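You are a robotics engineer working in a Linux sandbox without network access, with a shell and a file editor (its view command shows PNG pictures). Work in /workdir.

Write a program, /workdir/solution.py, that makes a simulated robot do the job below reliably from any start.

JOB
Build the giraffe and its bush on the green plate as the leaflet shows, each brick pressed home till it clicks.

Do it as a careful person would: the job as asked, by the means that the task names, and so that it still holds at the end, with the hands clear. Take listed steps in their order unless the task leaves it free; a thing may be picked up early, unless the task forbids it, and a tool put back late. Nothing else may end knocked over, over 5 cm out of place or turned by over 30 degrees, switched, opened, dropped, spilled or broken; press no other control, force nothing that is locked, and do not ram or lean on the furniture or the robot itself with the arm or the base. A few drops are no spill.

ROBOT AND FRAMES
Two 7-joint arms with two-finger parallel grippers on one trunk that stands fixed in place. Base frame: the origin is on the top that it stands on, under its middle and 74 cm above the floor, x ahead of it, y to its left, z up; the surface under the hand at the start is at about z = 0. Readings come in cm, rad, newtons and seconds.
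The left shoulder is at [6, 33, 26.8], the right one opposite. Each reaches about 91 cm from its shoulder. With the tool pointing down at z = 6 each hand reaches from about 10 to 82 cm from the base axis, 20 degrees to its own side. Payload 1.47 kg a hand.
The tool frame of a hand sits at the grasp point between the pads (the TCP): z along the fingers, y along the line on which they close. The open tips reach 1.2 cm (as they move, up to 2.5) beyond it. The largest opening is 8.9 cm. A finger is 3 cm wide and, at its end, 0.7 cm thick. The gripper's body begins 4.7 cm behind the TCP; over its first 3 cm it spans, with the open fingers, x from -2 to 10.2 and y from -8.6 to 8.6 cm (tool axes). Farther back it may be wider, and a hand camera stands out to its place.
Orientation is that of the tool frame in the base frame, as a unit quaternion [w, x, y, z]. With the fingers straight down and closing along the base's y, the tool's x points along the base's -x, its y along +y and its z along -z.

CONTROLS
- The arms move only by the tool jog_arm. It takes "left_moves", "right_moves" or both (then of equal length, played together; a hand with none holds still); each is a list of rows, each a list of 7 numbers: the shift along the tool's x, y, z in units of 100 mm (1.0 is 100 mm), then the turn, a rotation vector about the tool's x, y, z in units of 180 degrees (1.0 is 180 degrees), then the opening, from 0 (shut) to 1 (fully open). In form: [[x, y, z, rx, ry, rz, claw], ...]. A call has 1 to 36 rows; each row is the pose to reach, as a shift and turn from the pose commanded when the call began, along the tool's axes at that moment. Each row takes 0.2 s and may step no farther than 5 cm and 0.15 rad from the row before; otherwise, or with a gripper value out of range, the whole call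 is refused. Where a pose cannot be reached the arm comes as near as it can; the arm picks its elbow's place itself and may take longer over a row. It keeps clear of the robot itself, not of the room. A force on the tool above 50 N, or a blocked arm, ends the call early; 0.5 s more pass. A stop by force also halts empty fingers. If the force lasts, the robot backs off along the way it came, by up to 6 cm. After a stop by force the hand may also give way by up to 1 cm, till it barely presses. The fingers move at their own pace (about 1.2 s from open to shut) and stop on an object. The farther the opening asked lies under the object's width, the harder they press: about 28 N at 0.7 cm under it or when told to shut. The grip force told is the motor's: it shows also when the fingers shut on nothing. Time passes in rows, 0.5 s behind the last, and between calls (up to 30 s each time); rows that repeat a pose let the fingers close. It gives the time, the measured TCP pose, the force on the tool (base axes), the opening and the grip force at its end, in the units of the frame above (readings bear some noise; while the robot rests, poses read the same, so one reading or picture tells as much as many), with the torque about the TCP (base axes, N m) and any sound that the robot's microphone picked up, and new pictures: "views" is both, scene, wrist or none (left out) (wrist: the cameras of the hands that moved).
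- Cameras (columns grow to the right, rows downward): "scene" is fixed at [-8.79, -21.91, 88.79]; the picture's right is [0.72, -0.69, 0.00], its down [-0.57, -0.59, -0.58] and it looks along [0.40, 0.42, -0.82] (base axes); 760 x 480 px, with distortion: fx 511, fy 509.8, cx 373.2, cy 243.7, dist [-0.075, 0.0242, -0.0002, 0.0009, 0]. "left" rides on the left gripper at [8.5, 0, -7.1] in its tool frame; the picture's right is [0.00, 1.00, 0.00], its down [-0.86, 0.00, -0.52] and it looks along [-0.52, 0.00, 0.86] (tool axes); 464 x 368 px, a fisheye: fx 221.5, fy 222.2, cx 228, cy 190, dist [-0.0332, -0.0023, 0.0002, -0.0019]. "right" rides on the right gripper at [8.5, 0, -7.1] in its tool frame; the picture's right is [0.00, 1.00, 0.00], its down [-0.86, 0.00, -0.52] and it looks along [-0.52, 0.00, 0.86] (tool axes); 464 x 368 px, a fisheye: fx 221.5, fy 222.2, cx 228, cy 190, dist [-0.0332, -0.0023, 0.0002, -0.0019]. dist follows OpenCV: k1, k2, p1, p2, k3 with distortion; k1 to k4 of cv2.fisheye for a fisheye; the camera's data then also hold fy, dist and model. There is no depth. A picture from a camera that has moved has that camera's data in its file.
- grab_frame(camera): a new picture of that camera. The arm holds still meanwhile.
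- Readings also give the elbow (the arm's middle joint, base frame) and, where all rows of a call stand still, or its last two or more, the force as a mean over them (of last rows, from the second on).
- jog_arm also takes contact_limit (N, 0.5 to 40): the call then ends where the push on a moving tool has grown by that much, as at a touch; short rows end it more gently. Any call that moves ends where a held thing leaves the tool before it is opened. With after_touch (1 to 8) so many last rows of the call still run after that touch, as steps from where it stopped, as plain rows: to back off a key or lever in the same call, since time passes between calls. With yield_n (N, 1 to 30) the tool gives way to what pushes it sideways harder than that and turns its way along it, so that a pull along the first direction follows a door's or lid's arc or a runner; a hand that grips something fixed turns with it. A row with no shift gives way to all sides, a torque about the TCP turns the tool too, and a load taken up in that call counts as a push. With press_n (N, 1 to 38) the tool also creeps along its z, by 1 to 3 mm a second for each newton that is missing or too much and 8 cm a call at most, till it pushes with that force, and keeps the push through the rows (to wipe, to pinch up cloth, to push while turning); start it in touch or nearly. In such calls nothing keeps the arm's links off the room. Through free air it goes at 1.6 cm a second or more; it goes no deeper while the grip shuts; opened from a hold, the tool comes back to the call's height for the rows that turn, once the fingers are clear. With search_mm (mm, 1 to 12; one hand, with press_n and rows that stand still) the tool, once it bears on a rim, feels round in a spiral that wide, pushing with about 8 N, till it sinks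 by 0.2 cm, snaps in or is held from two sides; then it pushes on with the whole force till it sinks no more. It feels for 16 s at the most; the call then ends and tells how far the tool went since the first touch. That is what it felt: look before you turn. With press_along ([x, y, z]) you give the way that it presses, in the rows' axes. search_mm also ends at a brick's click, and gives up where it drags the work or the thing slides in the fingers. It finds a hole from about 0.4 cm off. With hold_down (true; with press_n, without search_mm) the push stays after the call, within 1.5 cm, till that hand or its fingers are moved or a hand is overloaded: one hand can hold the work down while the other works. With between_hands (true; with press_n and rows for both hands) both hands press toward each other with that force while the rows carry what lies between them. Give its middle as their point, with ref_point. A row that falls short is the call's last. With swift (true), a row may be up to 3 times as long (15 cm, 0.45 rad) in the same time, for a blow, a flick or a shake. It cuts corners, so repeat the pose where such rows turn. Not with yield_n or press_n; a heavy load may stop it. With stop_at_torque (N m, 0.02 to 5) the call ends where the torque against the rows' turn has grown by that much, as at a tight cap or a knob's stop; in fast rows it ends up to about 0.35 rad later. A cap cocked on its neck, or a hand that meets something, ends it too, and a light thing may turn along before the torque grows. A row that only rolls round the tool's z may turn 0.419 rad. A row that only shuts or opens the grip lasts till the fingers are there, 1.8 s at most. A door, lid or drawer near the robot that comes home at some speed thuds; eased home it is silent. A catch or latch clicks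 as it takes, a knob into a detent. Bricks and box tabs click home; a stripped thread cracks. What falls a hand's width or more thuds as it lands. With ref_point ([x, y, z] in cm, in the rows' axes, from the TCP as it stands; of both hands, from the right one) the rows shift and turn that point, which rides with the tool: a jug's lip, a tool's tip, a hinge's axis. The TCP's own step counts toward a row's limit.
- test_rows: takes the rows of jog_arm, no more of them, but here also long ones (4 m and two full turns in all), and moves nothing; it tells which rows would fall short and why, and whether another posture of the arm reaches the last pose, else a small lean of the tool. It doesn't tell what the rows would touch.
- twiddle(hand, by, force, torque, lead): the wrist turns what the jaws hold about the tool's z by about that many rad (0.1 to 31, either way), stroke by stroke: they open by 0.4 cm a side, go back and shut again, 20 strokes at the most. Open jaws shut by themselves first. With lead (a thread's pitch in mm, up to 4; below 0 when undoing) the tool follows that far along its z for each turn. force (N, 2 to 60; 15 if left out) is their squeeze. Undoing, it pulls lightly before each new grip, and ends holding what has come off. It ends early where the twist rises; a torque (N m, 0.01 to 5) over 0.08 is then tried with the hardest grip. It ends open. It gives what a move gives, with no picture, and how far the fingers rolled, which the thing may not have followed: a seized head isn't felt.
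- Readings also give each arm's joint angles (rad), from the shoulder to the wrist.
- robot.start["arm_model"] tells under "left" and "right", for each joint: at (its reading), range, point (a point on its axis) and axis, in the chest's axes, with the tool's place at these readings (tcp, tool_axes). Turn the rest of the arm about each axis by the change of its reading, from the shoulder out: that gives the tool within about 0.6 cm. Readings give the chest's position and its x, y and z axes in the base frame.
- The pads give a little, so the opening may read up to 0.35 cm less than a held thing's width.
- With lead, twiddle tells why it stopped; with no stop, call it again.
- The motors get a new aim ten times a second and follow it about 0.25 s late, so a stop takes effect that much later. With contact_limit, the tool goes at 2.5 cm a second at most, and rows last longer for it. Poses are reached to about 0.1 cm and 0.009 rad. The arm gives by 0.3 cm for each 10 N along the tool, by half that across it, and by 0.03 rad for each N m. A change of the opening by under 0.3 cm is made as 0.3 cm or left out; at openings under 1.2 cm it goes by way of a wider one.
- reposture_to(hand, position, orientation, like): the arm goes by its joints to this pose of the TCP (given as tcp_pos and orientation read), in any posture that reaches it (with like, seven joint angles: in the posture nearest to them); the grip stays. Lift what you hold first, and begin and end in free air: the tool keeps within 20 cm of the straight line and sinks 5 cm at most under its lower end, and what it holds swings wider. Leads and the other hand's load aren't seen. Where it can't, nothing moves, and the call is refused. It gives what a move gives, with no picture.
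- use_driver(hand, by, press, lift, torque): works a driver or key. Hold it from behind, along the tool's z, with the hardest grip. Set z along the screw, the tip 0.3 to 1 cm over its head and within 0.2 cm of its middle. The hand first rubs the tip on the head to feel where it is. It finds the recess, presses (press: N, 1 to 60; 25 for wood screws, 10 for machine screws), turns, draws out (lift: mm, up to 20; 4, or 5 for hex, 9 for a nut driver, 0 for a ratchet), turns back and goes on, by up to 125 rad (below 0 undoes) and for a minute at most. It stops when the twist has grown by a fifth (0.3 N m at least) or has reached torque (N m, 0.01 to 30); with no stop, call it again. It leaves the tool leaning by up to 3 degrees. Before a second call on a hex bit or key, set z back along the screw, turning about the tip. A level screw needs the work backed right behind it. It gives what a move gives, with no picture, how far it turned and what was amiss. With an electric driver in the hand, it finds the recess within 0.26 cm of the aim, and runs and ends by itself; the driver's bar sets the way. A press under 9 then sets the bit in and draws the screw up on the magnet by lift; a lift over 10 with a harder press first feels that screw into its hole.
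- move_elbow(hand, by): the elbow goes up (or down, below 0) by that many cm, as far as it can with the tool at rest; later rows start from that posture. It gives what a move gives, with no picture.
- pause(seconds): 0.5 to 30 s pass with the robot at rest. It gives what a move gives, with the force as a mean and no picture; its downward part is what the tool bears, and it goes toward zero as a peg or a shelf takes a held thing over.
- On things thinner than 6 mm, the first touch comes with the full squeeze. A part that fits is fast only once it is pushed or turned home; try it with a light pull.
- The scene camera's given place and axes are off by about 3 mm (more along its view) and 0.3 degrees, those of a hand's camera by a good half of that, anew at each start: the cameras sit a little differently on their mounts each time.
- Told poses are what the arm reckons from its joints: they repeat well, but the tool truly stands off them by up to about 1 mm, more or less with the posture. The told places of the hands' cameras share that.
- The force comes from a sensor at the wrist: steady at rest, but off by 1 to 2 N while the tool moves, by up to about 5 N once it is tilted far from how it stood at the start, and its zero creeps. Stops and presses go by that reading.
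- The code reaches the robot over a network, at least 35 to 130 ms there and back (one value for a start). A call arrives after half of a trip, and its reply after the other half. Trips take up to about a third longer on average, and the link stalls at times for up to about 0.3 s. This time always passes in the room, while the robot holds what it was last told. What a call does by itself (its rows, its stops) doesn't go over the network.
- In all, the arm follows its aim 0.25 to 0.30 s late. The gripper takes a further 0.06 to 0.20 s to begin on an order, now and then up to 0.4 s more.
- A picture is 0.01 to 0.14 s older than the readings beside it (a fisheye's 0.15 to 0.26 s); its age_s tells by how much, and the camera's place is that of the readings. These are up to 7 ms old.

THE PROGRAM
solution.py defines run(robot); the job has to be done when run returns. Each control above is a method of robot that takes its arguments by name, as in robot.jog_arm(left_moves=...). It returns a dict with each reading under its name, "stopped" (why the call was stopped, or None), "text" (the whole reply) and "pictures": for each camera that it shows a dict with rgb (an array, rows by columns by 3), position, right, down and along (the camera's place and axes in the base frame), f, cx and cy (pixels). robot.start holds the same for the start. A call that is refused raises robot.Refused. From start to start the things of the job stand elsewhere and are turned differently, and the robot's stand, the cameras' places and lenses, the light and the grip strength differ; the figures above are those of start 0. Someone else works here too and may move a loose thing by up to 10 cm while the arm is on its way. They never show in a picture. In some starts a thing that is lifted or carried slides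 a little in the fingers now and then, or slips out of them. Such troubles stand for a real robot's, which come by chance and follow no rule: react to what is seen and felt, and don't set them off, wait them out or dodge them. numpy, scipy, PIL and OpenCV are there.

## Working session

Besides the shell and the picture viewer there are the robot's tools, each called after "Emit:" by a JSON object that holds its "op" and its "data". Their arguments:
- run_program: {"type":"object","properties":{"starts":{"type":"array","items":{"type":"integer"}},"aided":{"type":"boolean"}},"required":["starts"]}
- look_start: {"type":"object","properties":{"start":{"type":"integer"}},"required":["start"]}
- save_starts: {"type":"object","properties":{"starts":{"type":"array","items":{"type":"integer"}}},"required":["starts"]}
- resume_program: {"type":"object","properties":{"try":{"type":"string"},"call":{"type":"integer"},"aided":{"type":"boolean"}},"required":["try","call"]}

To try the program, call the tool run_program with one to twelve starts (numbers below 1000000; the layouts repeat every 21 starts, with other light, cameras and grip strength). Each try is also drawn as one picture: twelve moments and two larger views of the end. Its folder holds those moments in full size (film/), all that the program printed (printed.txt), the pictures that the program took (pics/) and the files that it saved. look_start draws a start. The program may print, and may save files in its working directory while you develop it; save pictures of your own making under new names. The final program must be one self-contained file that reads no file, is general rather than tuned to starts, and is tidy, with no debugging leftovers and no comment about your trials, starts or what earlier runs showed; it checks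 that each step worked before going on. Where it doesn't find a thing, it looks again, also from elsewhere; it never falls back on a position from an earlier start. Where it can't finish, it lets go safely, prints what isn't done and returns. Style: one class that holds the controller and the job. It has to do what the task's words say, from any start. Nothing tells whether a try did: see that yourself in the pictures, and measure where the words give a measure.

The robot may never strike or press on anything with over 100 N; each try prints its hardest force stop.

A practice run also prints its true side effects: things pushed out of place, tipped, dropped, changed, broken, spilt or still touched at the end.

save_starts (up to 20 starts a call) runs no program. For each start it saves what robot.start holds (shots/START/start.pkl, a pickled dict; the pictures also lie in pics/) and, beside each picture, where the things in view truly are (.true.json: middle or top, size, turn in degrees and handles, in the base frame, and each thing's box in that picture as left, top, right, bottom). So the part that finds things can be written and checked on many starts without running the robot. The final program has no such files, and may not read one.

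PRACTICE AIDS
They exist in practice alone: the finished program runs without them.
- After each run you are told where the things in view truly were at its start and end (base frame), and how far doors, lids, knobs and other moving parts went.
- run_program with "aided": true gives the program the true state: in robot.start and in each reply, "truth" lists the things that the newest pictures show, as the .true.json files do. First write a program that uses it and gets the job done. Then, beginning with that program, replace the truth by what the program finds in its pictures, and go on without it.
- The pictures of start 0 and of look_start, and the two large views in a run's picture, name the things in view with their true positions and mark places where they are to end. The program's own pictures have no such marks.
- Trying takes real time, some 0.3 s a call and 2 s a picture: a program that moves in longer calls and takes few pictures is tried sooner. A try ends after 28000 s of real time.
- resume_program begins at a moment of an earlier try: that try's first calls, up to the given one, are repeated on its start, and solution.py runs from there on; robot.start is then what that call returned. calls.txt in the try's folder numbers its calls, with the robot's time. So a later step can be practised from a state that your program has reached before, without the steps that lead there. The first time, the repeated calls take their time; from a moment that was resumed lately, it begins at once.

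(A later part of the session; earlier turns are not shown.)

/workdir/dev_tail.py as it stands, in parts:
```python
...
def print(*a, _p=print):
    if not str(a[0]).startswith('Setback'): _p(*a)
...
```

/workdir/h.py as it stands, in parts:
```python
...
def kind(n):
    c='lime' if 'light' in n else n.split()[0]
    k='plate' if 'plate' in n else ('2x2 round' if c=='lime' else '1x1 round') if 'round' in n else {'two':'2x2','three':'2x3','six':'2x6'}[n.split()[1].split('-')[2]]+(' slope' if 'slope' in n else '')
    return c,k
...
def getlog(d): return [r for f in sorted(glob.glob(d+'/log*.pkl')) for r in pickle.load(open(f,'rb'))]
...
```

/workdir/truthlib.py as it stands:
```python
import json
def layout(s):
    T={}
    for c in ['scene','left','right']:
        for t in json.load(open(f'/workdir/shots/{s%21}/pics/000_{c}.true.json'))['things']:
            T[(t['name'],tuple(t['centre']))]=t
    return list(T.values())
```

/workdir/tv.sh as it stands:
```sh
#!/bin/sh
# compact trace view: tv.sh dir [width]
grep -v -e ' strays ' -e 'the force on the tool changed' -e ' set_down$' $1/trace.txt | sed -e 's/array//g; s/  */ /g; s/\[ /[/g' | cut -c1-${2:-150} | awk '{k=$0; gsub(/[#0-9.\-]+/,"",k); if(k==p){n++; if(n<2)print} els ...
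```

Emit:
{"op": "run_program", "data": {"starts": [105,106,107,108,109,110,111,112,113,114,115,116], "aided": true}}

```text
start 105: the program ran to its end; ended at 750 s after 492 calls; force stops 0; side effects: none; picture: runs/022_start105/film.png
truly, at the start (base frame, cm): green base plate middle [26.1, 19.9, 0.5], turned 152.0 degrees; brown two-by-two brick middle [16.4, 32.9, 1.2], turned -40.0 degrees; brown two-by-two brick middle [28.5, 46.0, 1.2], turned -93.0 degrees; light green round brick middle [29.9, 33.8, 1.2], turned 169.0 degrees; yellow two-by-two brick middle [39.1, 31.9, 1.2], turned -3.0 degrees; yellow two-by-two brick middle [42.3, 50.7, 1.2], turned 166.0 degrees; yellow two-by-six brick middle [19.1, -7.5, 1.2], turned -89.0 degrees; yellow two-by-two sloped brick middle [41.8, 43.5, 1.2], turned -170.0 degrees; orange two-by-two brick middle [36.5, 48.8, 1.2], turned 171.0 degrees; yellow two-by-two brick middle [22.5, 46.0, 1.2], turned -88.0 degrees; yellow two-by-two sloped brick middle [16.8, 44.7, 1.2], turned 144.0 degrees; orange two-by-two brick middle [30.0, 39.0, 1.2], turned -91.0 degrees; yellow two-by-two brick middle [30.2, 54.4, 1.2], turned 101.0 degrees; orange two-by-two brick middle [14.6, 53.4, 1.2], turned 12.0 degrees; yellow two-by-three brick middle [14.9, 5.8, 1.2], turned -21.0 degrees; yellow two-by-three sloped brick middle [28.3, 2.1, 1.2], turned -2.0 degrees
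truly, at the end (base frame, cm): green base plate middle [28.0, 19.7, 0.5], turned 151.0 degrees; brown two-by-two brick middle [31.6, 19.6, 1.8], turned -119.0 degrees; brown two-by-two brick middle [26.0, 22.7, 1.8], turned -119.0 degrees; light green round brick middle [26.5, 16.9, 1.8], turned 61.0 degrees; yellow two-by-two brick middle [31.6, 19.6, 7.6], turned -119.0 degrees; yellow two-by-two brick middle [31.6, 19.6, 3.7], turned 151.0 degrees; yellow two-by-six brick middle [28.8, 21.1, 5.7], turned -29.0 degrees; yellow two-by-two sloped brick middle [26.0, 22.7, 7.6], turned 151.0 degrees; orange two-by-two brick middle [31.6, 19.6, 9.5], turned 61.0 degrees; yellow two-by-two brick middle [31.6, 19.6, 11.4], turned -119.0 degrees; yellow two-by-two sloped brick middle [28.8, 21.1, 9.5], turned 151.0 degrees; orange two-by-two brick middle [28.8, 21.1, 7.6], turned -119.0 degrees; yellow two-by-two brick middle [26.0, 22.7, 3.7], turned 61.0 degrees; orange two-by-two brick middle [31.6, 19.6, 13.3], turned -119.0 degrees; yellow two-by-three brick middle [32.3, 19.2, 15.3], turned -29.0 degrees; yellow two-by-three sloped brick middle [32.3, 19.2, 17.2], turned -29.0 degrees
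The giraffe and its bush are built.
END built 17 calls 492 t 750.3 cpu 35 setbacks 0

start 106: the program ran to its end; ended at 744 s after 489 calls; force stops 0; side effects: none; picture: runs/022_start106/film.png
truly, at the start (base frame, cm): green base plate middle [25.8, 13.6, 0.5], turned 16.0 degrees; brown two-by-two brick middle [21.9, 37.2, 1.2], turned 85.0 degrees; brown two-by-two brick middle [28.9, 44.7, 1.2], turned -134.0 degrees; light green round brick middle [28.3, 51.6, 1.2], turned 163.0 degrees; yellow two-by-two brick middle [34.4, 34.4, 1.2], turned 57.0 degrees; yellow two-by-two brick middle [43.8, 45.5, 1.2], turned -173.0 degrees; yellow two-by-six brick middle [23.6, -5.1, 1.2], turned -7.0 degrees; yellow two-by-two sloped brick middle [42.3, 37.7, 1.2], turned -79.0 degrees; orange two-by-two brick middle [35.5, 43.8, 1.2], turned 170.0 degrees; yellow two-by-two brick middle [23.5, 46.5, 1.2], turned -90.0 degrees; yellow two-by-two sloped brick middle [18.2, 42.3, 1.2], turned 96.0 degrees; orange two-by-two brick middle [28.1, 29.9, 1.2], turned 140.0 degrees; yellow two-by-two brick middle [20.4, 51.6, 1.2], turned 81.0 degrees; orange two-by-two brick middle [15.4, 34.5, 1.2], turned -76.0 degrees; yellow two-by-three brick middle [20.9, -12.3, 1.2], turned -91.0 degrees; yellow two-by-three sloped brick middle [29.8, -19.0, 1.2], turned -20.0 degrees
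truly, at the end (base frame, cm): green base plate middle [24.9, 14.5, 0.5], turned 9.0 degrees; brown two-by-two brick middle [27.8, 16.6, 1.8], turned 9.0 degrees; brown two-by-two brick middle [21.5, 15.5, 1.8], turned -171.0 degrees; light green round brick middle [25.4, 11.3, 1.8], turned 9.0 degrees; yellow two-by-two brick middle [21.5, 15.5, 3.7], turned 9.0 degrees; yellow two-by-two brick middle [27.8, 16.6, 3.7], turned 99.0 degrees; yellow two-by-six brick middle [24.7, 16.1, 5.7], turned 9.0 degrees; yellow two-by-two sloped brick middle [21.5, 15.5, 7.6], turned -171.0 degrees; orange two-by-two brick middle [27.8, 16.6, 9.5], turned -171.0 degrees; yellow two-by-two brick middle [27.8, 16.6, 11.4], turned -171.0 degrees; yellow two-by-two sloped brick middle [24.7, 16.0, 9.5], turned -171.0 degrees; orange two-by-two brick middle [24.7, 16.0, 7.6], turned 99.0 degrees; yellow two-by-two brick middle [27.8, 16.6, 7.6], turned 9.0 degrees; orange two-by-two brick middle [27.8, 16.6, 13.3], turned -171.0 degrees; yellow two-by-three brick middle [28.6, 16.7, 15.3], turned 9.0 degrees; yellow two-by-three sloped brick middle [28.6, 16.7, 17.2], turned 9.0 degrees
The giraffe and its bush are built.
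END built 17 calls 489 t 744.1 cpu 63 setbacks 0

start 107: the program ran to its end; ended at 795 s after 498 calls; force stops 0; side effects: none; picture: runs/022_start107/film.png
truly, at the start (base frame, cm): green base plate middle [27.7, 13.6, 0.5], turned 28.0 degrees; brown two-by-two brick middle [22.4, 37.3, 1.2], turned 130.0 degrees; brown two-by-two brick middle [30.5, 52.4, 1.2], turned -92.0 degrees; light green round brick middle [27.6, 46.3, 1.2], turned 20.0 degrees; yellow two-by-two brick middle [32.7, 27.1, 1.2], turned 90.0 degrees; yellow two-by-two brick middle [42.2, 44.7, 1.2], turned 11.0 degrees; yellow two-by-six brick middle [18.3, -2.5, 1.2], turned 32.0 degrees; yellow two-by-two sloped brick middle [42.2, 36.6, 1.2], turned 24.0 degrees; orange two-by-two brick middle [43.1, 30.7, 1.2], turned 146.0 degrees; yellow two-by-two brick middle [22.1, 42.8, 1.2], turned -85.0 degrees; yellow two-by-two sloped brick middle [23.2, 31.7, 1.2], turned 8.0 degrees; orange two-by-two brick middle [30.6, 33.5, 1.2], turned 108.0 degrees; yellow two-by-two brick middle [30.4, 40.3, 1.2], turned 57.0 degrees; orange two-by-two brick middle [14.0, 40.4, 1.2], turned -34.0 degrees; yellow two-by-three brick middle [20.1, -9.9, 1.2], turned -8.0 degrees; yellow two-by-three sloped brick middle [29.1, -0.4, 1.2], turned 27.0 degrees
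truly, at the end (base frame, cm): green base plate middle [27.6, 14.4, 0.5], turned 29.0 degrees; brown two-by-two brick middle [25.6, 11.5, 1.8], turned 119.0 degrees; brown two-by-two brick middle [31.2, 14.5, 1.8], turned -151.0 degrees; light green round brick middle [26.0, 17.2, 1.8], turned -61.0 degrees; yellow two-by-two brick middle [31.2, 14.5, 3.7], turned 29.0 degrees; yellow two-by-two brick middle [25.6, 11.5, 3.7], turned -61.0 degrees; yellow two-by-six brick middle [28.4, 13.0, 5.7], turned 29.0 degrees; yellow two-by-two sloped brick middle [31.2, 14.6, 7.6], turned 29.0 degrees; orange two-by-two brick middle [25.6, 11.5, 9.5], turned 119.0 degrees; yellow two-by-two brick middle [25.6, 11.5, 11.4], turned 119.0 degrees; yellow two-by-two sloped brick middle [28.3, 13.0, 9.5], turned 29.0 degrees; orange two-by-two brick middle [28.4, 13.0, 7.6], turned 119.0 degrees; yellow two-by-two brick middle [25.6, 11.5, 7.6], turned 29.0 degrees; orange two-by-two brick middle [25.6, 11.5, 13.3], turned -151.0 degrees; yellow two-by-three brick middle [24.9, 11.1, 15.3], turned 29.0 degrees; yellow two-by-three sloped brick middle [24.9, 11.1, 17.2], turned -151.0 degrees
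The giraffe and its bush are built.
END built 17 calls 498 t 794.6 cpu 70 setbacks 0

start 108: the program ran to its end; ended at 817 s after 521 calls; force stops 0; side effects: none; picture: runs/022_start108/film.png
truly, at the start (base frame, cm): green base plate middle [27.6, 20.7, 0.5], turned -99.0 degrees; brown two-by-two brick middle [16.3, 49.8, 1.2], turned 158.0 degrees; brown two-by-two brick middle [30.4, 38.9, 1.2], turned 139.0 degrees; light green round brick middle [30.0, 33.2, 1.2], turned -171.0 degrees; yellow two-by-two brick middle [41.5, 32.4, 1.2], turned 115.0 degrees; yellow two-by-two brick middle [41.5, 48.6, 1.2], turned -165.0 degrees; yellow two-by-six brick middle [27.1, -4.0, 1.2], turned -174.0 degrees; yellow two-by-two sloped brick middle [42.1, 41.4, 1.2], turned -100.0 degrees; orange two-by-two brick middle [34.2, 46.2, 1.2], turned 159.0 degrees; yellow two-by-two brick middle [22.4, 50.2, 1.2], turned -97.0 degrees; yellow two-by-two sloped brick middle [19.8, 40.8, 1.2], turned 127.0 degrees; orange two-by-two brick middle [24.0, 56.0, 1.2], turned -50.0 degrees; yellow two-by-two brick middle [28.8, 48.5, 1.2], turned -99.0 degrees; orange two-by-two brick middle [24.2, 34.3, 1.2], turned -157.0 degrees; yellow two-by-three brick middle [15.7, -0.6, 1.2], turned 77.0 degrees; yellow two-by-three sloped brick middle [31.2, 5.8, 1.2], turned 19.0 degrees
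truly, at the end (base frame, cm): green base plate middle [27.2, 20.9, 0.5], turned -102.0 degrees; brown two-by-two brick middle [28.1, 17.4, 1.8], turned 78.0 degrees; brown two-by-two brick middle [29.5, 23.7, 1.8], turned -102.0 degrees; light green round brick middle [24.1, 21.6, 1.8], turned 78.0 degrees; yellow two-by-two brick middle [28.1, 17.4, 7.6], turned 78.0 degrees; yellow two-by-two brick middle [29.5, 23.7, 3.7], turned 168.0 degrees; yellow two-by-six brick middle [28.8, 20.6, 5.7], turned -102.0 degrees; yellow two-by-two sloped brick middle [29.5, 23.7, 7.6], turned 78.0 degrees; orange two-by-two brick middle [28.8, 20.6, 7.6], turned 78.0 degrees; yellow two-by-two brick middle [28.1, 17.4, 3.7], turned 168.0 degrees; yellow two-by-two sloped brick middle [28.8, 20.5, 9.5], turned 78.0 degrees; orange two-by-two brick middle [28.2, 17.4, 9.5], turned 168.0 degrees; yellow two-by-two brick middle [28.2, 17.4, 11.4], turned -102.0 degrees; orange two-by-two brick middle [28.2, 17.4, 13.3], turned 168.0 degrees; yellow two-by-three brick middle [28.0, 16.7, 15.3], turned 78.0 degrees; yellow two-by-three sloped brick middle [28.0, 16.7, 17.2], turned -102.0 degrees
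The giraffe and its bush are built.
END built 17 calls 521 t 816.8 cpu 53 setbacks 1

start 109: the program ran to its end; ended at 823 s after 555 calls; force stops 0; side effects: none; picture: runs/022_start109/film.png
truly, at the start (base frame, cm): green base plate middle [25.3, 13.5, 0.5], turned -171.0 degrees; brown two-by-two brick middle [19.2, 45.4, 1.2], turned 31.0 degrees; brown two-by-two brick middle [24.9, 46.4, 1.2], turned -88.0 degrees; light green round brick middle [24.2, 34.7, 1.2], turned 174.0 degrees; yellow two-by-two brick middle [33.0, 38.1, 1.2], turned 113.0 degrees; yellow two-by-two brick middle [37.0, 50.5, 1.2], turned -180.0 degrees; yellow two-by-six brick middle [21.3, -11.1, 1.2], turned 86.0 degrees; yellow two-by-two sloped brick middle [37.5, 45.2, 1.2], turned -89.0 degrees; orange two-by-two brick middle [31.9, 49.6, 1.2], turned -180.0 degrees; yellow two-by-two brick middle [15.7, 52.8, 1.2], turned -98.0 degrees; yellow two-by-two sloped brick middle [18.4, 31.9, 1.2], turned -166.0 degrees; orange two-by-two brick middle [23.1, 39.6, 1.2], turned -90.0 degrees; yellow two-by-two brick middle [22.7, 54.0, 1.2], turned -87.0 degrees; orange two-by-two brick middle [12.7, 42.4, 1.2], turned -129.0 degrees; yellow two-by-three brick middle [16.7, -1.2, 1.2], turned 23.0 degrees; yellow two-by-three sloped brick middle [24.8, 2.4, 1.2], turned -153.0 degrees
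truly, at the end (base frame, cm): green base plate middle [24.6, 14.2, 0.5], turned -175.0 degrees; brown two-by-two brick middle [27.6, 16.0, 1.8], turned -85.0 degrees; brown two-by-two brick middle [21.2, 15.5, 1.8], turned -175.0 degrees; light green round brick middle [24.8, 11.0, 1.8], turned 95.0 degrees; yellow two-by-two brick middle [21.2, 15.5, 3.7], turned 5.0 degrees; yellow two-by-two brick middle [27.6, 16.1, 7.6], turned 95.0 degrees; yellow two-by-six brick middle [24.4, 15.8, 5.7], turned -175.0 degrees; yellow two-by-two sloped brick middle [21.2, 15.5, 7.6], turned -175.0 degrees; orange two-by-two brick middle [24.4, 15.8, 7.6], turned -175.0 degrees; yellow two-by-two brick middle [27.6, 16.1, 11.4], turned -175.0 degrees; yellow two-by-two sloped brick middle [24.4, 15.8, 9.5], turned -175.0 degrees; orange two-by-two brick middle [27.6, 16.1, 9.5], turned -85.0 degrees; yellow two-by-two brick middle [27.6, 16.0, 3.7], turned -175.0 degrees; orange two-by-two brick middle [27.6, 16.1, 13.3], turned -175.0 degrees; yellow two-by-three brick middle [28.4, 16.1, 15.3], turned 5.0 degrees; yellow two-by-three sloped brick middle [28.4, 16.1, 17.2], turned 5.0 degrees
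The giraffe and its bush are built.
END built 17 calls 555 t 822.8 cpu 70 setbacks 0

start 110: the program ran to its end; ended at 944 s after 621 calls; force stops 0; side effects: none; picture: runs/022_start110/film.png
truly, at the start (base frame, cm): green base plate middle [25.5, 16.5, 0.5], turned -23.0 degrees; brown two-by-two brick middle [16.6, 48.4, 1.2], turned -51.0 degrees; brown two-by-two brick middle [21.3, 57.4, 1.2], turned -71.0 degrees; light green round brick middle [23.7, 31.8, 1.2], turned 176.0 degrees; yellow two-by-two brick middle [35.1, 31.8, 1.2], turned -160.0 degrees; yellow two-by-two brick middle [41.3, 48.8, 1.2], turned 137.0 degrees; yellow two-by-six brick middle [26.2, -15.0, 1.2], turned -48.0 degrees; yellow two-by-two sloped brick middle [38.7, 42.6, 1.2], turned 55.0 degrees; orange two-by-two brick middle [31.7, 49.6, 1.2], turned -173.0 degrees; yellow two-by-two brick middle [22.2, 51.1, 1.2], turned -97.0 degrees; yellow two-by-two sloped brick middle [24.0, 37.3, 1.2], turned 6.0 degrees; orange two-by-two brick middle [29.5, 41.9, 1.2], turned -87.0 degrees; yellow two-by-two brick middle [29.0, 56.0, 1.2], turned 164.0 degrees; orange two-by-two brick middle [18.4, 42.1, 1.2], turned 68.0 degrees; yellow two-by-three brick middle [22.6, -2.9, 1.2], turned -63.0 degrees; yellow two-by-three sloped brick middle [28.7, 3.3, 1.2], turned 89.0 degrees
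truly, at the end (base frame, cm): green base plate middle [24.9, 16.8, 0.5], turned -24.0 degrees; light green round brick middle [23.6, 13.8, 1.8], turned 156.0 degrees; yellow two-by-two sloped brick middle [22.6, 19.5, 7.6], turned 156.0 degrees; yellow two-by-two sloped brick middle [25.5, 18.2, 9.5], turned 156.0 degrees; yellow two-by-three brick middle [29.1, 16.6, 15.3], turned -24.0 degrees; yellow two-by-three sloped brick middle [29.1, 16.6, 17.2], turned -24.0 degrees; brown round brick middle [27.9, 18.0, 19.1], turned -55.0 degrees; brown round brick middle [27.3, 16.5, 19.1], turned -7.0 degrees
The giraffe and its bush are built.
END built 17 calls 621 t 943.5 cpu 64 setbacks 1

start 111: the program ran to its end; ended at 267 s after 173 calls; force stops 0; side effects: none; picture: runs/022_start111/film.png
truly, at the start (base frame, cm): green base plate middle [26.5, 14.9, 0.5], turned -179.0 degrees; brown two-by-two brick middle [22.5, 39.6, 1.2], turned 118.0 degrees; brown two-by-two brick middle [29.2, 40.7, 1.2], turned -91.0 degrees; light green round brick middle [27.6, 30.7, 1.2], turned 75.0 degrees; yellow two-by-two brick middle [41.6, 27.2, 1.2], turned 122.0 degrees; yellow two-by-two brick middle [42.7, 45.9, 1.2], turned 176.0 degrees; yellow two-by-six brick middle [18.7, -13.5, 1.2], turned 76.0 degrees; yellow two-by-two sloped brick middle [40.0, 34.9, 1.2], turned -76.0 degrees; orange two-by-two brick middle [37.0, 45.1, 1.2], turned 172.0 degrees; yellow two-by-two brick middle [20.9, 48.9, 1.2], turned -82.0 degrees; yellow two-by-two sloped brick middle [16.8, 27.5, 1.2], turned 144.0 degrees; orange two-by-two brick middle [28.0, 51.5, 1.2], turned 85.0 degrees; yellow two-by-two brick middle [29.5, 46.4, 1.2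], turned -94.0 degrees; orange two-by-two brick middle [14.8, 38.6, 1.2], turned 139.0 degrees; yellow two-by-three brick middle [16.8, -2.6, 1.2], turned -78.0 degrees; yellow two-by-three sloped brick middle [27.3, 0.7, 1.2], turned -122.0 degrees
truly, at the end (base frame, cm): green base plate middle [26.0, 36.6, 2.1], turned -170.0 degrees; brown two-by-two brick middle [22.7, 40.8, 1.2], turned 112.0 degrees; brown two-by-two brick middle [29.1, 40.8, 1.2], turned -91.0 degrees; light green round brick middle [26.6, 33.3, 2.7], turned 11.0 degrees; yellow two-by-two brick middle [41.6, 27.2, 1.2], turned 122.0 degrees; yellow two-by-two brick middle [42.7, 45.9, 1.2], turned 176.0 degrees; yellow two-by-six brick middle [18.7, -13.5, 1.2], turned 76.0 degrees; yellow two-by-two sloped brick middle [40.0, 34.9, 1.2], turned -76.0 degrees; orange two-by-two brick middle [37.0, 45.1, 1.2], turned 172.0 degrees; yellow two-by-two brick middle [20.9, 48.9, 1.2], turned -82.0 degrees; yellow two-by-two sloped brick middle [19.7, 4.9, 1.2], turned 116.0 degrees; orange two-by-two brick middle [28.0, 51.5, 1.2], turned 85.0 degrees; yellow two-by-two brick middle [29.5, 46.4, 1.2], turned -94.0 degrees; orange two-by-two brick middle [14.8, 38.6, 1.2], turned 139.0 degrees; yellow two-by-three brick middle [16.8, -2.6, 1.2], turned -78.0 degrees; yellow two-by-three sloped brick middle [27.3, 0.7, 1.2], turned -122.0 degrees
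Not built: brick 1, the lime 2x2 round
Not built: brick 2, the brown 2x2
Not built: brick 3, the brown 2x2
Not built: brick 4, the yellow 2x2
Not built: brick 5, the yellow 2x2
Not built: brick 6, the yellow 2x6
Not built: brick 7, the yellow 2x2 slope
Not built: brick 8, the orange 2x2
Not built: brick 9, the yellow 2x2
Not built: brick 10, the yellow 2x2 slope
Not built: brick 11, the orange 2x2
Not built: brick 12, the yellow 2x2
Not built: brick 13, the orange 2x2
Not built: brick 14, the yellow 2x3
Not built: brick 15, the yellow 2x3 slope
Not built: brick 16, the brown 1x1 round
Not built: brick 17, the brown 1x1 round
END built 0 calls 173 t 266.5 cpu 35 setbacks 8

start 112: the program ran to its end; ended at 1256 s after 709 calls; force stops 0; side effects: none; picture: runs/022_start112/film.png
truly, at the start (base frame, cm): green base plate middle [26.2, 11.0, 0.5], turned -176.0 degrees; brown two-by-two brick middle [23.1, 35.2, 1.2], turned -98.0 degrees; brown two-by-two brick middle [29.3, 41.5, 1.2], turned -70.0 degrees; light green round brick middle [27.6, 29.5, 1.2], turned 168.0 degrees; yellow two-by-two brick middle [40.9, 28.9, 1.2], turned 26.0 degrees; yellow two-by-two brick middle [34.8, 26.6, 1.2], turned -33.0 degrees; yellow two-by-six brick middle [23.1, -18.9, 1.2], turned 109.0 degrees; yellow two-by-two sloped brick middle [40.0, 39.1, 1.2], turned -106.0 degrees; orange two-by-two brick middle [32.7, 48.9, 1.2], turned 175.0 degrees; yellow two-by-two brick middle [19.2, 44.3, 1.2], turned -83.0 degrees; yellow two-by-two sloped brick middle [13.9, 40.0, 1.2], turned -162.0 degrees; orange two-by-two brick middle [30.7, 35.8, 1.2], turned -177.0 degrees; yellow two-by-two brick middle [21.7, 51.1, 1.2], turned -126.0 degrees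; orange two-by-two brick middle [16.1, 31.9, 1.2], turned -171.0 degrees; yellow two-by-three brick middle [19.2, -8.0, 1.2], turned 45.0 degrees; yellow two-by-three sloped brick middle [30.4, -5.8, 1.2], turned 135.0 degrees
truly, at the end (base frame, cm): green base plate middle [26.7, 8.3, 0.5], turned 165.0 degrees; brown two-by-two brick middle [30.2, 9.0, 1.8], turned -105.0 degrees; brown two-by-two brick middle [24.0, 10.7, 1.8], turned -105.0 degrees; light green round brick middle [25.9, 5.2, 1.8], turned 75.0 degrees; yellow two-by-two brick middle [30.2, 9.0, 3.7], turned -15.0 degrees; yellow two-by-two brick middle [24.0, 10.7, 3.7], turned -105.0 degrees; yellow two-by-six brick middle [27.1, 9.9, 5.7], turned 165.0 degrees; yellow two-by-two sloped brick middle [24.0, 10.7, 7.6], turned 165.0 degrees; orange two-by-two brick middle [30.2, 9.0, 9.5], turned 75.0 degrees; yellow two-by-two brick middle [30.2, 9.0, 11.4], turned 165.0 degrees; yellow two-by-two sloped brick middle [27.1, 9.8, 9.5], turned 165.0 degrees; orange two-by-two brick middle [27.1, 9.8, 7.6], turned 165.0 degrees; yellow two-by-two brick middle [30.2, 9.0, 7.6], turned 165.0 degrees; orange two-by-two brick middle [30.2, 9.0, 13.3], turned 165.0 degrees; yellow two-by-three brick middle [30.9, 8.8, 15.3], turned 165.0 degrees; yellow two-by-three sloped brick middle [30.9, 8.8, 17.2], turned -15.0 degrees
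The giraffe and its bush are built.
END built 17 calls 709 t 1256.4 cpu 168 setbacks 5

start 113: the program ran to its end; ended at 925 s after 559 calls; force stops 0; side effects: none; picture: runs/022_start113/film.png
truly, at the start (base frame, cm): green base plate middle [25.9, 21.3, 0.5], turned 103.0 degrees; brown two-by-two brick middle [15.2, 43.3, 1.2], turned -9.0 degrees; brown two-by-two brick middle [22.5, 45.0, 1.2], turned -97.0 degrees; light green round brick middle [23.1, 32.6, 1.2], turned -172.0 degrees; yellow two-by-two brick middle [34.8, 38.4, 1.2], turned 119.0 degrees; yellow two-by-two brick middle [29.2, 55.2, 1.2], turned -94.0 degrees; yellow two-by-six brick middle [18.9, -11.8, 1.2], turned 173.0 degrees; yellow two-by-two sloped brick middle [38.9, 46.8, 1.2], turned -38.0 degrees; orange two-by-two brick middle [30.4, 47.4, 1.2], turned -155.0 degrees; yellow two-by-two brick middle [18.0, 53.0, 1.2], turned -57.0 degrees; yellow two-by-two sloped brick middle [10.0, 40.8, 1.2], turned 79.0 degrees; orange two-by-two brick middle [24.0, 39.7, 1.2], turned -89.0 degrees; yellow two-by-two brick middle [24.2, 56.1, 1.2], turned -2.0 degrees; orange two-by-two brick middle [17.1, 35.7, 1.2], turned -77.0 degrees; yellow two-by-three brick middle [18.7, -3.4, 1.2], turned 134.0 degrees; yellow two-by-three sloped brick middle [30.0, 4.8, 1.2], turned 127.0 degrees
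truly, at the end (base frame, cm): green base plate middle [27.7, 22.4, 0.5], turned 94.0 degrees; brown two-by-two brick middle [29.5, 19.3, 1.8], turned 4.0 degrees; brown two-by-two brick middle [29.0, 25.7, 1.8], turned -176.0 degrees; light green round brick middle [24.5, 22.2, 1.8], turned -176.0 degrees; yellow two-by-two brick middle [29.0, 25.7, 3.7], turned 94.0 degrees; yellow two-by-two brick middle [29.5, 19.4, 7.6], turned -176.0 degrees; yellow two-by-six brick middle [29.3, 22.5, 5.7], turned -86.0 degrees; yellow two-by-two sloped brick middle [29.0, 25.7, 7.6], turned 94.0 degrees; orange two-by-two brick middle [29.3, 22.5, 7.6], turned 4.0 degrees; yellow two-by-two brick middle [29.5, 19.3, 3.7], turned -176.0 degrees; yellow two-by-two sloped brick middle [29.3, 22.5, 9.5], turned 94.0 degrees; orange two-by-two brick middle [29.5, 19.4, 13.3], turned -86.0 degrees; yellow two-by-two brick middle [29.5, 19.4, 11.4], turned -86.0 degrees; orange two-by-two brick middle [29.5, 19.4, 9.5], turned 94.0 degrees; yellow two-by-three brick middle [29.6, 18.6, 15.3], turned 94.0 degrees; yellow two-by-three sloped brick middle [29.6, 18.6, 17.2], turned -86.0 degrees
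The giraffe and its bush are built.
END built 17 calls 559 t 924.5 cpu 87 setbacks 5

start 114: the program ran to its end; ended at 982 s after 614 calls; force stops 0; side effects: none; picture: runs/022_start114/film.png
truly, at the start (base frame, cm): green base plate middle [29.0, 17.2, 0.5], turned -104.0 degrees; brown two-by-two brick middle [8.1, 42.1, 1.2], turned 16.0 degrees; brown two-by-two brick middle [23.4, 45.7, 1.2], turned 107.0 degrees; light green round brick middle [24.0, 34.5, 1.2], turned 178.0 degrees; yellow two-by-two brick middle [29.7, 36.8, 1.2], turned 19.0 degrees; yellow two-by-two brick middle [36.0, 48.8, 1.2], turned 165.0 degrees; yellow two-by-six brick middle [18.1, -7.5, 1.2], turned 135.0 degrees; yellow two-by-two sloped brick middle [36.6, 41.1, 1.2], turned -109.0 degrees; orange two-by-two brick middle [30.1, 48.8, 1.2], turned -175.0 degrees; yellow two-by-two brick middle [17.3, 50.2, 1.2], turned -105.0 degrees; yellow two-by-two sloped brick middle [15.7, 34.2, 1.2], turned -121.0 degrees; orange two-by-two brick middle [23.5, 39.9, 1.2], turned -94.0 degrees; yellow two-by-two brick middle [23.7, 55.3, 1.2], turned 169.0 degrees; orange two-by-two brick middle [9.6, 52.8, 1.2], turned -146.0 degrees; yellow two-by-three brick middle [8.2, 5.6, 1.2], turned -58.0 degrees; yellow two-by-three sloped brick middle [23.2, 2.8, 1.2], turned -164.0 degrees
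truly, at the end (base frame, cm): green base plate middle [27.5, 17.9, 0.5], turned -103.0 degrees; brown two-by-two brick middle [28.3, 14.4, 1.8], turned 167.0 degrees; brown two-by-two brick middle [29.8, 20.6, 1.8], turned -13.0 degrees; light green round brick middle [24.4, 18.6, 1.8], turned 77.0 degrees; yellow two-by-two brick middle [29.8, 20.6, 3.7], turned -13.0 degrees; yellow two-by-two brick middle [28.3, 14.4, 3.7], turned 167.0 degrees; yellow two-by-six brick middle [29.1, 17.5, 5.7], turned 77.0 degrees; yellow two-by-two sloped brick middle [29.8, 20.6, 7.6], turned 77.0 degrees; orange two-by-two brick middle [29.1, 17.5, 7.6], turned 77.0 degrees; yellow two-by-two brick middle [28.3, 14.4, 11.4], turned 167.0 degrees; yellow two-by-two sloped brick middle [29.1, 17.5, 9.5], turned 77.0 degrees; orange two-by-two brick middle [28.3, 14.4, 13.3], turned -103.0 degrees; yellow two-by-two brick middle [28.3, 14.4, 7.6], turned 77.0 degrees; orange two-by-two brick middle [28.3, 14.4, 9.5], turned -13.0 degrees; yellow two-by-three brick middle [28.1, 13.7, 15.3], turned -103.0 degrees; yellow two-by-three sloped brick middle [28.1, 13.7, 17.2], turned -103.0 degrees
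The giraffe and its bush are built.
END built 17 calls 614 t 981.5 cpu 73 setbacks 1

start 115: the program ran to its end; ended at 837 s after 538 calls; force stops 0; side effects: none; picture: runs/022_start115/film.png
truly, at the start (base frame, cm): green base plate middle [20.6, -17.7, 0.5], turned -73.0 degrees; brown two-by-two brick middle [8.4, 6.3, 1.2], turned -54.0 degrees; brown two-by-two brick middle [24.8, 5.5, 1.2], turned 61.0 degrees; light green round brick middle [23.9, -5.9, 1.2], turned -177.0 degrees; yellow two-by-two brick middle [36.0, -6.9, 1.2], turned -73.0 degrees; yellow two-by-two brick middle [33.2, 2.4, 1.2], turned 178.0 degrees; yellow two-by-six brick middle [22.1, -52.9, 1.2], turned -33.0 degrees; yellow two-by-two sloped brick middle [31.2, 8.2, 1.2], turned 42.0 degrees; orange two-by-two brick middle [38.9, 8.2, 1.2], turned -4.0 degrees; yellow two-by-two brick middle [15.1, 9.5, 1.2], turned -77.0 degrees; yellow two-by-two sloped brick middle [9.9, -1.4, 1.2], turned -165.0 degrees; orange two-by-two brick middle [24.2, -0.2, 1.2], turned -92.0 degrees; yellow two-by-two brick middle [13.5, 15.7, 1.2], turned -92.0 degrees; orange two-by-two brick middle [15.8, 1.2, 1.2], turned -42.0 degrees; yellow two-by-three brick middle [15.3, -37.4, 1.2], turned -53.0 degrees; yellow two-by-three sloped brick middle [25.0, -37.3, 1.2], turned -6.0 degrees
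truly, at the end (base frame, cm): green base plate middle [25.9, -18.5, 0.5], turned -76.0 degrees; brown two-by-two brick middle [23.6, -15.8, 1.8], turned -76.0 degrees; light green round brick middle [29.0, -17.8, 1.8], turned 104.0 degrees; yellow two-by-two brick middle [23.6, -15.8, 3.7], turned -76.0 degrees; yellow two-by-six brick middle [24.3, -18.9, 5.7], turned 104.0 degrees; yellow two-by-two sloped brick middle [25.1, -22.0, 7.6], turned -76.0 degrees; orange two-by-two brick middle [23.5, -15.8, 13.3], turned 14.0 degrees; yellow two-by-two brick middle [23.5, -15.8, 7.6], turned -76.0 degrees; yellow two-by-two sloped brick middle [24.3, -18.9, 9.5], turned -76.0 degrees; yellow two-by-two brick middle [23.5, -15.8, 11.4], turned -76.0 degrees; orange two-by-two brick middle [23.5, -15.8, 9.5], turned -76.0 degrees; yellow two-by-three brick middle [23.3, -15.1, 15.3], turned 104.0 degrees; yellow two-by-three sloped brick middle [23.3, -15.1, 17.2], turned 104.0 degrees; brown round brick middle [24.5, -16.4, 19.1], turned -20.0 degrees; brown round brick middle [22.9, -16.8, 19.1], turned 155.0 degrees
The giraffe and its bush are built.
END built 17 calls 538 t 836.8 cpu 74 setbacks 0

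start 116: the program ran to its end; ended at 1584 s after 989 calls; force stops 0; side effects: none; picture: runs/022_start116/film.png
truly, at the start (base frame, cm): green base plate middle [31.7, 16.0, 0.5], turned 21.0 degrees; brown two-by-two brick middle [15.7, 35.1, 1.2], turned -139.0 degrees; brown two-by-two brick middle [29.4, 39.4, 1.2], turned -98.0 degrees; light green round brick middle [28.3, 29.5, 1.2], turned 167.0 degrees; yellow two-by-two brick middle [40.7, 30.8, 1.2], turned 107.0 degrees; yellow two-by-two brick middle [43.2, 44.9, 1.2], turned -177.0 degrees; yellow two-by-six brick middle [15.6, -12.5, 1.2], turned 141.0 degrees; yellow two-by-two sloped brick middle [39.7, 39.0, 1.2], turned -95.0 degrees; orange two-by-two brick middle [36.9, 44.5, 1.2], turned -50.0 degrees; yellow two-by-two brick middle [24.6, 46.9, 1.2], turned -117.0 degrees; yellow two-by-two sloped brick middle [14.9, 45.1, 1.2], turned -17.0 degrees; orange two-by-two brick middle [29.5, 34.5, 1.2], turned -90.0 degrees; yellow two-by-two brick middle [31.4, 50.3, 1.2], turned 171.0 degrees; orange two-by-two brick middle [21.7, 33.2, 1.2], turned 159.0 degrees; yellow two-by-three brick middle [17.5, -0.9, 1.2], turned 147.0 degrees; yellow two-by-three sloped brick middle [28.9, 0.5, 1.2], turned 19.0 degrees
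truly, at the end (base frame, cm): green base plate middle [34.2, 17.0, 0.5], turned 16.0 degrees; brown two-by-two brick middle [36.8, 19.4, 1.8], turned -164.0 degrees; brown two-by-two brick middle [30.7, 17.6, 1.8], turned -164.0 degrees; light green round brick middle [35.1, 13.9, 1.8], turned 106.0 degrees; yellow two-by-two brick middle [36.8, 19.4, 11.4], turned 106.0 degrees; yellow two-by-two brick middle [36.8, 19.4, 3.7], turned 106.0 degrees; yellow two-by-six brick middle [33.8, 18.5, 5.7], turned -164.0 degrees; yellow two-by-two sloped brick middle [30.7, 17.6, 7.6], turned -164.0 degrees; orange two-by-two brick middle [36.8, 19.4, 9.5], turned 16.0 degrees; yellow two-by-two brick middle [30.7, 17.6, 3.7], turned 106.0 degrees; yellow two-by-two sloped brick middle [33.7, 18.5, 9.5], turned -164.0 degrees; orange two-by-two brick middle [33.7, 18.5, 7.6], turned -74.0 degrees; yellow two-by-two brick middle [36.8, 19.4, 7.6], turned 106.0 degrees; orange two-by-two brick middle [41.6, 21.0, 2.0], turned -132.0 degrees; yellow two-by-three brick middle [43.0, 22.4, 2.6], turned -132.0 degrees; yellow two-by-three sloped brick middle [40.5, 44.9, 0.6], turned -161.0 degrees
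END built 14 calls 990 t 1584.3 cpu 120 setbacks 17
```

```bash
cd /workdir; ./tv.sh runs/022_start111 170 | grep -v ' aim ' | head -50; grep -h -e flipped -e repostured -e 'REFUSED' runs/022_*/trace.txt | cut -c1-200 | head -8
```

```text
#10 survey plate [26.54 14.88] 1 leaflet [49.5 8.5] ['b1x1 round', 'b1x1 round?', 'b2x2', 'b2x2', 'l2x2 round', 'o2x2', 'o2x2', 'o2x2', 'y2x2', 'y2x2', 'y2x2', 'y2x2', 'y
 #21 move left y2x2 slope [16.75 27.51 0. ] tilt0.0 m2.08 rg19 r13 psi-8 p-15 gap4.7 cost23.0 ROUGH [-0.26 0. 0. ]
#34 t72.5 cpu7 STEP 0 lime 2x2 round
 #39 move left l2x2 round [27.58 30.68 0. ] tilt0.0 m2.03 rg19 r22 psi-9 p0 gap4.7 cost1.9 r30 psi-43 p0
 #53 touch -0.16 F [-1. 0.6 4.9]
!! #57 line_up: RuntimeError('the brick does not come to stand over its place')
 #57 RECOVER
 #69 gather {('lime', '2x2 round'): ([27.5, 31.5, 0. ])}
 #69 move left l2x2 round/0 [26.86 31.33 0.64] tilt0.4 m1.56 rg19 r21 psi2 p0 gap4.8 cost24.1 ROUGH [-0.4 0.09 0.89]
 #71 RECOVER
 #73 gather {('lime', '2x2 round'): ([26.54, 31.27, 0. ])}
 #73 move left l2x2 round/0 [27.46 31.17 1.02] tilt0.0 m2.01 rg18 r22 psi3 p0 gap4.7 cost17.7 ROUGH [-0.03 0.01 0. ]
 #88 move left l2x2 round/0 [35.27 21.32 1.17] tilt0.1 m1.97 rg18 r31 psi43 p-0 gap4.7 cost16.6 ROUGH [-0.13 0.02 0. ]
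 #90 RECOVER
 #92 gather {('lime', '2x2 round'): ([35.33, 21.26, 0. ])}
 #92 move left l2x2 round/0 [35.27 21.32 1.17] tilt0.1 m1.97 rg18 r32 psi43 p-15 gap4.7 cost17.9 ROUGH [-0.39 0.02 0. ]
 #104 move left l2x2 round/0 [17.3 12.43 1.15] tilt0.1 m2.13 rg18 r24 psi-6 p-15 gap4.9 cost21.0 ROUGH [-0.24 0.11 0. ]
   ...x4
!! #141 move: RuntimeError('the left hand did not get through: out of reach')
 #141 RECOVER
!! #146 move: RuntimeError('the left hand did not get through: out of reach')
 #146 RECOVER
 #154 gather {('lime', '2x2 round'): ([27.5 , 32.92, 0. ])}
 #154 move left l2x2 round/2 [27.66 33.57 0.59] tilt0.5 m1.46 rg20 r22 psi-1 p-15 gap4.7 cost18.4 ROUGH [0.8 0. 0.1]
 #156 RECOVER
 #158 gather {('lime', '2x2 round'): ([28.13, 33.49, 0. ])}
 #158 move left l2x2 round/2 [27.14 33.33 0.47] tilt0.4 m1.39 rg20 r22 psi-1 p-25 gap4.7 cost19.0 ROUGH [0.73 0. 0. ]
 #160 RECOVER
 #162 gather {('lime', '2x2 round'): ([28.13, 33.16, 0. ])}
 #162 move left l2x2 round/3 [26.12 33.17 0.04] tilt0.0 m1.35 rg21 r21 psi8 p-25 gap4.7 cost23.2 ROUGH [0.99 0.1 0. ]
 #164 RECOVER
END built 0 calls 173 t 266.5 cpu 35
flipped? [42.    1.3  25.01 -0.   -0.01 -0.  ] [-0.538, -0.234, -0.703, 2.162, -0.164, 1.169, 0.134]
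repostured [41.94  1.3  25.    0.   -0.01 -0.  ] [-1.34, -0.176, 0.038, 2.166, 0.009, 1.155, -0.007]
flipped? [41.96  1.3  36.97  0.   -0.   -0.  ] [-0.864, -0.202, -0.382, 1.833, -0.073, 1.501, 0.068]
repostured [41.87  1.3  36.94  0.   -0.   -0.  ] [-1.251, -0.19, -0.042, 1.838, -0.007, 1.497, 0.009]
flipped? [42.    1.3  25.12 -0.    0.    0.  ] [-0.592, -0.232, -0.654, 2.166, -0.155, 1.162, 0.126]
repostured [41.99  1.3  25.15 -0.    0.    0.  ] [-1.326, -0.182, 0.028, 2.168, 0.003, 1.152, -0.005]
flipped? [41.95  1.3  36.97 -0.    0.    0.  ] [-0.869, -0.208, -0.377, 1.84, -0.077, 1.496, 0.065]
repostured [41.94  1.3  36.94 -0.01 -0.    0.  ] [-1.19, -0.192, -0.098, 1.84, -0.019, 1.492, 0.012]
```

```bash
cd /workdir; sed -n '/STEP 0/,/RECOVER/p' runs/022_start111/trace.txt | cut -c1-160; cat > /tmp/a.py <<'E'
import sys; sys.path.insert(0,'/workdir')
from h import *
L=getlog('runs/022_start111')
for r in L:
    if 47<=r['n']<=58:
        T={kind(t['name']):t for t in r.get('truth') or []}
        print(r['n'],r['left_tcp_pos'],r['left_force'],r['left_finger_gap'],[(t['centre'],t['foot_top_z']) for k,t in T.items() if k[0] in('green','lime')], 'click' in r['text'])
E
python /tmp/a.py; for s in 105 106 107 108 109 110 112 113 114 115 116; do sed -n '/STEP 0/,/STEP 1/p' runs/022_start$s/trace.txt | grep -e touch -e rub -e press | cut -c1-110 | tr '\n' '|' | sed 's/  */ /g'; echo; done
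```

```text
#34 t72.5 cpu7 STEP 0 lime 2x2 round
  #39 move left l2x2 round [27.58 30.68  0.  ] tilt0.0 m2.03 rg19 r22 psi-9 p0 gap4.7 cost1.9 r30 psi-43 p0
  #49 aim [-0.08 -0.03  4.18] [-0.    0.16  0.49] held [-0.05  0.    3.09] (0.7, 0.72)
  #51 aim [0.06 0.05 0.74] [-0.    0.16 -0.36] held [-0.05 -0.    3.09] (0.7, 0.74)
  #53 touch -0.16 F [-1.   0.6  4.9]
  #54 aim [-0.27 -0.22  0.76] [ 0.09 -0.57 -1.43] held [ 0.04 -0.    2.93] (0.6, 0.53)
  #55 aim [-0.29 -0.22  0.75] [-0.01  0.16 -2.9 ] held [ 0.04 -0.    2.93] (0.6, 0.52)
  #56 aim [-0.3  -0.23  0.76] [-0.01  0.16 -3.32] held [ 0.04 -0.    2.93] (0.62, 0.52)
  #57 aim [-0.26 -0.2   0.71] [-0.02  0.16 -3.13] held [0.04 0.   2.93] (0.64, 0.52)
!! #57 line_up: RuntimeError('the brick does not come to stand over its place')
  #57 RECOVER
47 [29.97, 20.32, 9.59] [-0.1, 0.1, 0.0] 3.16 [([26.5, 14.9, 0.5], [0.0, 1.1]), ([30.0, 20.3, 7.7], [6.5, 8.9])] False
49 [26.57, 11.62, 7.91] [-0.2, 0.1, 0.1] 3.16 [([26.5, 14.9, 0.5], [0.0, 1.1]), ([26.6, 11.6, 6.0], [4.8, 7.2])] False
50 [26.67, 11.75, 4.5] [-0.2, -0.1, 0.3] 3.16 [([26.5, 14.9, 0.5], [0.0, 1.1]), ([26.6, 11.7, 2.6], [1.4, 3.8])] False
51 [26.67, 11.75, 4.51] [-0.2, 0.0, 0.0] 3.16 [([26.5, 14.9, 0.5], [0.0, 1.1]), ([26.6, 11.7, 2.6], [1.4, 3.8])] False
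52 [26.64, 11.89, 4.03] [-0.7, -0.5, 1.3] 3.16 [([26.6, 15.0, 0.5], [0.0, 1.1]), ([26.6, 11.8, 2.2], [1.0, 3.3])] False
53 [26.64, 11.92, 3.98] [-1.2, 0.6, 4.9] 3.16 [([26.6, 15.0, 0.5], [0.0, 1.1]), ([26.6, 11.9, 2.1], [0.9, 3.3])] False
54 [26.61, 11.78, 4.36] [-0.4, -0.1, -0.5] 3.16 [([26.5, 14.9, 0.9], [0.4, 1.4]), ([26.6, 11.7, 2.5], [1.3, 3.7])] False
55 [26.79, 12.05, 4.34] [-0.1, -0.3, -0.4] 3.16 [([26.6, 15.2, 0.9], [0.3, 1.5]), ([26.8, 12.0, 2.4], [1.3, 3.6])] False
56 [26.96, 12.32, 4.34] [-0.4, -0.1, -0.6] 3.16 [([26.6, 15.5, 0.9], [0.3, 1.5]), ([26.9, 12.3, 2.4], [1.3, 3.6])] False
57 [27.14, 12.63, 4.31] [-0.5, 0.1, -0.5] 3.16 [([26.6, 15.8, 0.9], [0.3, 1.5]), ([27.1, 12.6, 2.4], [1.2, 3.6])] False
58 [27.2, 12.65, 10.85] [-0.4, 0.2, -0.6] 3.16 [([26.7, 15.8, 7.4], [6.8, 8.0]), ([27.2, 12.6, 9.0], [7.8, 10.1])] False
 #41 touch 0.02 F [-0.5 0.3 2.9]| #42 rub dz -0.10 rad -0.10 tan -0.03 F [-0.2 -1.1 2.6]| #46 press 19.0 -> clk 1 sunk 0.32 Fz [ 3. 8. 9. 16.] z [ 0. -0.03 -0.29 -0.32] last [-0.04 0.01] lat 2.|
 #29 touch 0.03 F [-0.5 1.3 4.1]| #30 rub dz -0.08 rad -0.09 tan -0.04 F [-0.9 -0.5 3.4]| #33 press 19.0 -> clk 1 sunk 0.30 Fz [3. 9. 9.] z [ 0. -0.04 -0.3 ] last [0. 0.01] lat 1.5|
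 #29 touch -0.03 F [-0.6 -0.3 2.5]| #30 rub dz -0.10 rad -0.08 tan 0.02 F [-1. 0.1 3.7]| #33 press 19.0 -> clk 1 sunk 0.28 Fz [4. 8. 8.] z [ 0. -0.12 -0.28] last [-0.02 -0.02] lat 2.2|
 #34 touch -0.01 F [ 0.6 -0.6 2.3]| #35 rub dz -0.08 rad -0.03 tan -0.04 F [ 0.7 -0.8 2.6]| #38 press 19.0 -> clk 1 sunk 0.34 Fz [3. 9. 8.] z [ 0. -0.12 -0.34] last [0.03 0.02] lat 2.8|
 #43 touch -0.04 F [-0.7 0.6 3.2]| #44 rub dz -0.10 rad -0.05 tan -0.02 F [-1.5 0. 2.9]| #48 press 19.0 -> clk 1 sunk 0.32 Fz [ 3. 7. 9. 11.] z [ 0. -0.04 -0.21 -0.32] last [0. 0.03] lat 1.6|
 #54 touch 0.05 F [-0.4 -0.1 2.8]| #55 rub dz -0.02 rad -0.04 tan 0.01 F [-0.8 -1.1 5.3]| #58 rub dz -0.10 rad -0.03 tan 0.00 F [-1. -0.9 2.6]| #61 press 19.0 -> clk 1 sunk 0.31 Fz [3. 7. 8.] z [ 0. -0.05 -0.31] last [-0.01 0. ] lat 1.3|
 #32 touch 0.02 F [-0.5 -0.3 2.4]| #33 rub dz -0.06 rad -0.16 tan -0.01 F [-1. -0.6 3.1]| #37 press 19.0 -> clk 1 sunk 0.33 Fz [ 3. 7. 8. 11.] z [ 0. -0.04 -0.25 -0.33] last [ 0.01 -0.02] lat 1.|
 #53 touch 0.05 F [-0.8 0.9 4.2]| #54 rub dz -0.10 rad -0.03 tan -0.02 F [ 0.3 -1.1 2.4]| #58 press 19.0 -> clk 1 sunk 0.30 Fz [ 2. 8. 9. 16.] z [ 0. -0.05 -0.25 -0.3 ] last [0. 0.03] lat 2.4|
 #47 touch -0.01 F [0. 0.4 2.8]| #48 rub dz -0.09 rad -0.06 tan -0.03 F [ 0. -1. 2.5]| #51 press 19.0 -> clk 1 sunk 0.29 Fz [2. 8. 8.] z [ 0. -0.04 -0.29] last [-0.03 -0.02] lat 1.3|
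 #46 touch 0.07 F [-1.5 -1. 6.2]| #47 rub dz -0.10 rad -0.06 tan -0.09 F [ 0.3 -0.8 3.4]| #51 press 19.0 -> clk 1 sunk 0.33 Fz [ 3. 8. 8. 15.] z [ 0. -0.03 -0.29 -0.33] last [-0.01 0.02] lat 2.|
 #29 touch 0.02 F [ 0.3 -0.5 2.2]| #30 rub dz -0.10 rad -0.01 tan -0.04 F [-0.2 -0.7 2.7]| #34 press 19.0 -> clk 1 sunk 0.31 Fz [ 3. 6. 9. 10.] z [ 0. -0.03 -0.16 -0.31] last [-0.02 0. ] lat 1.|
```

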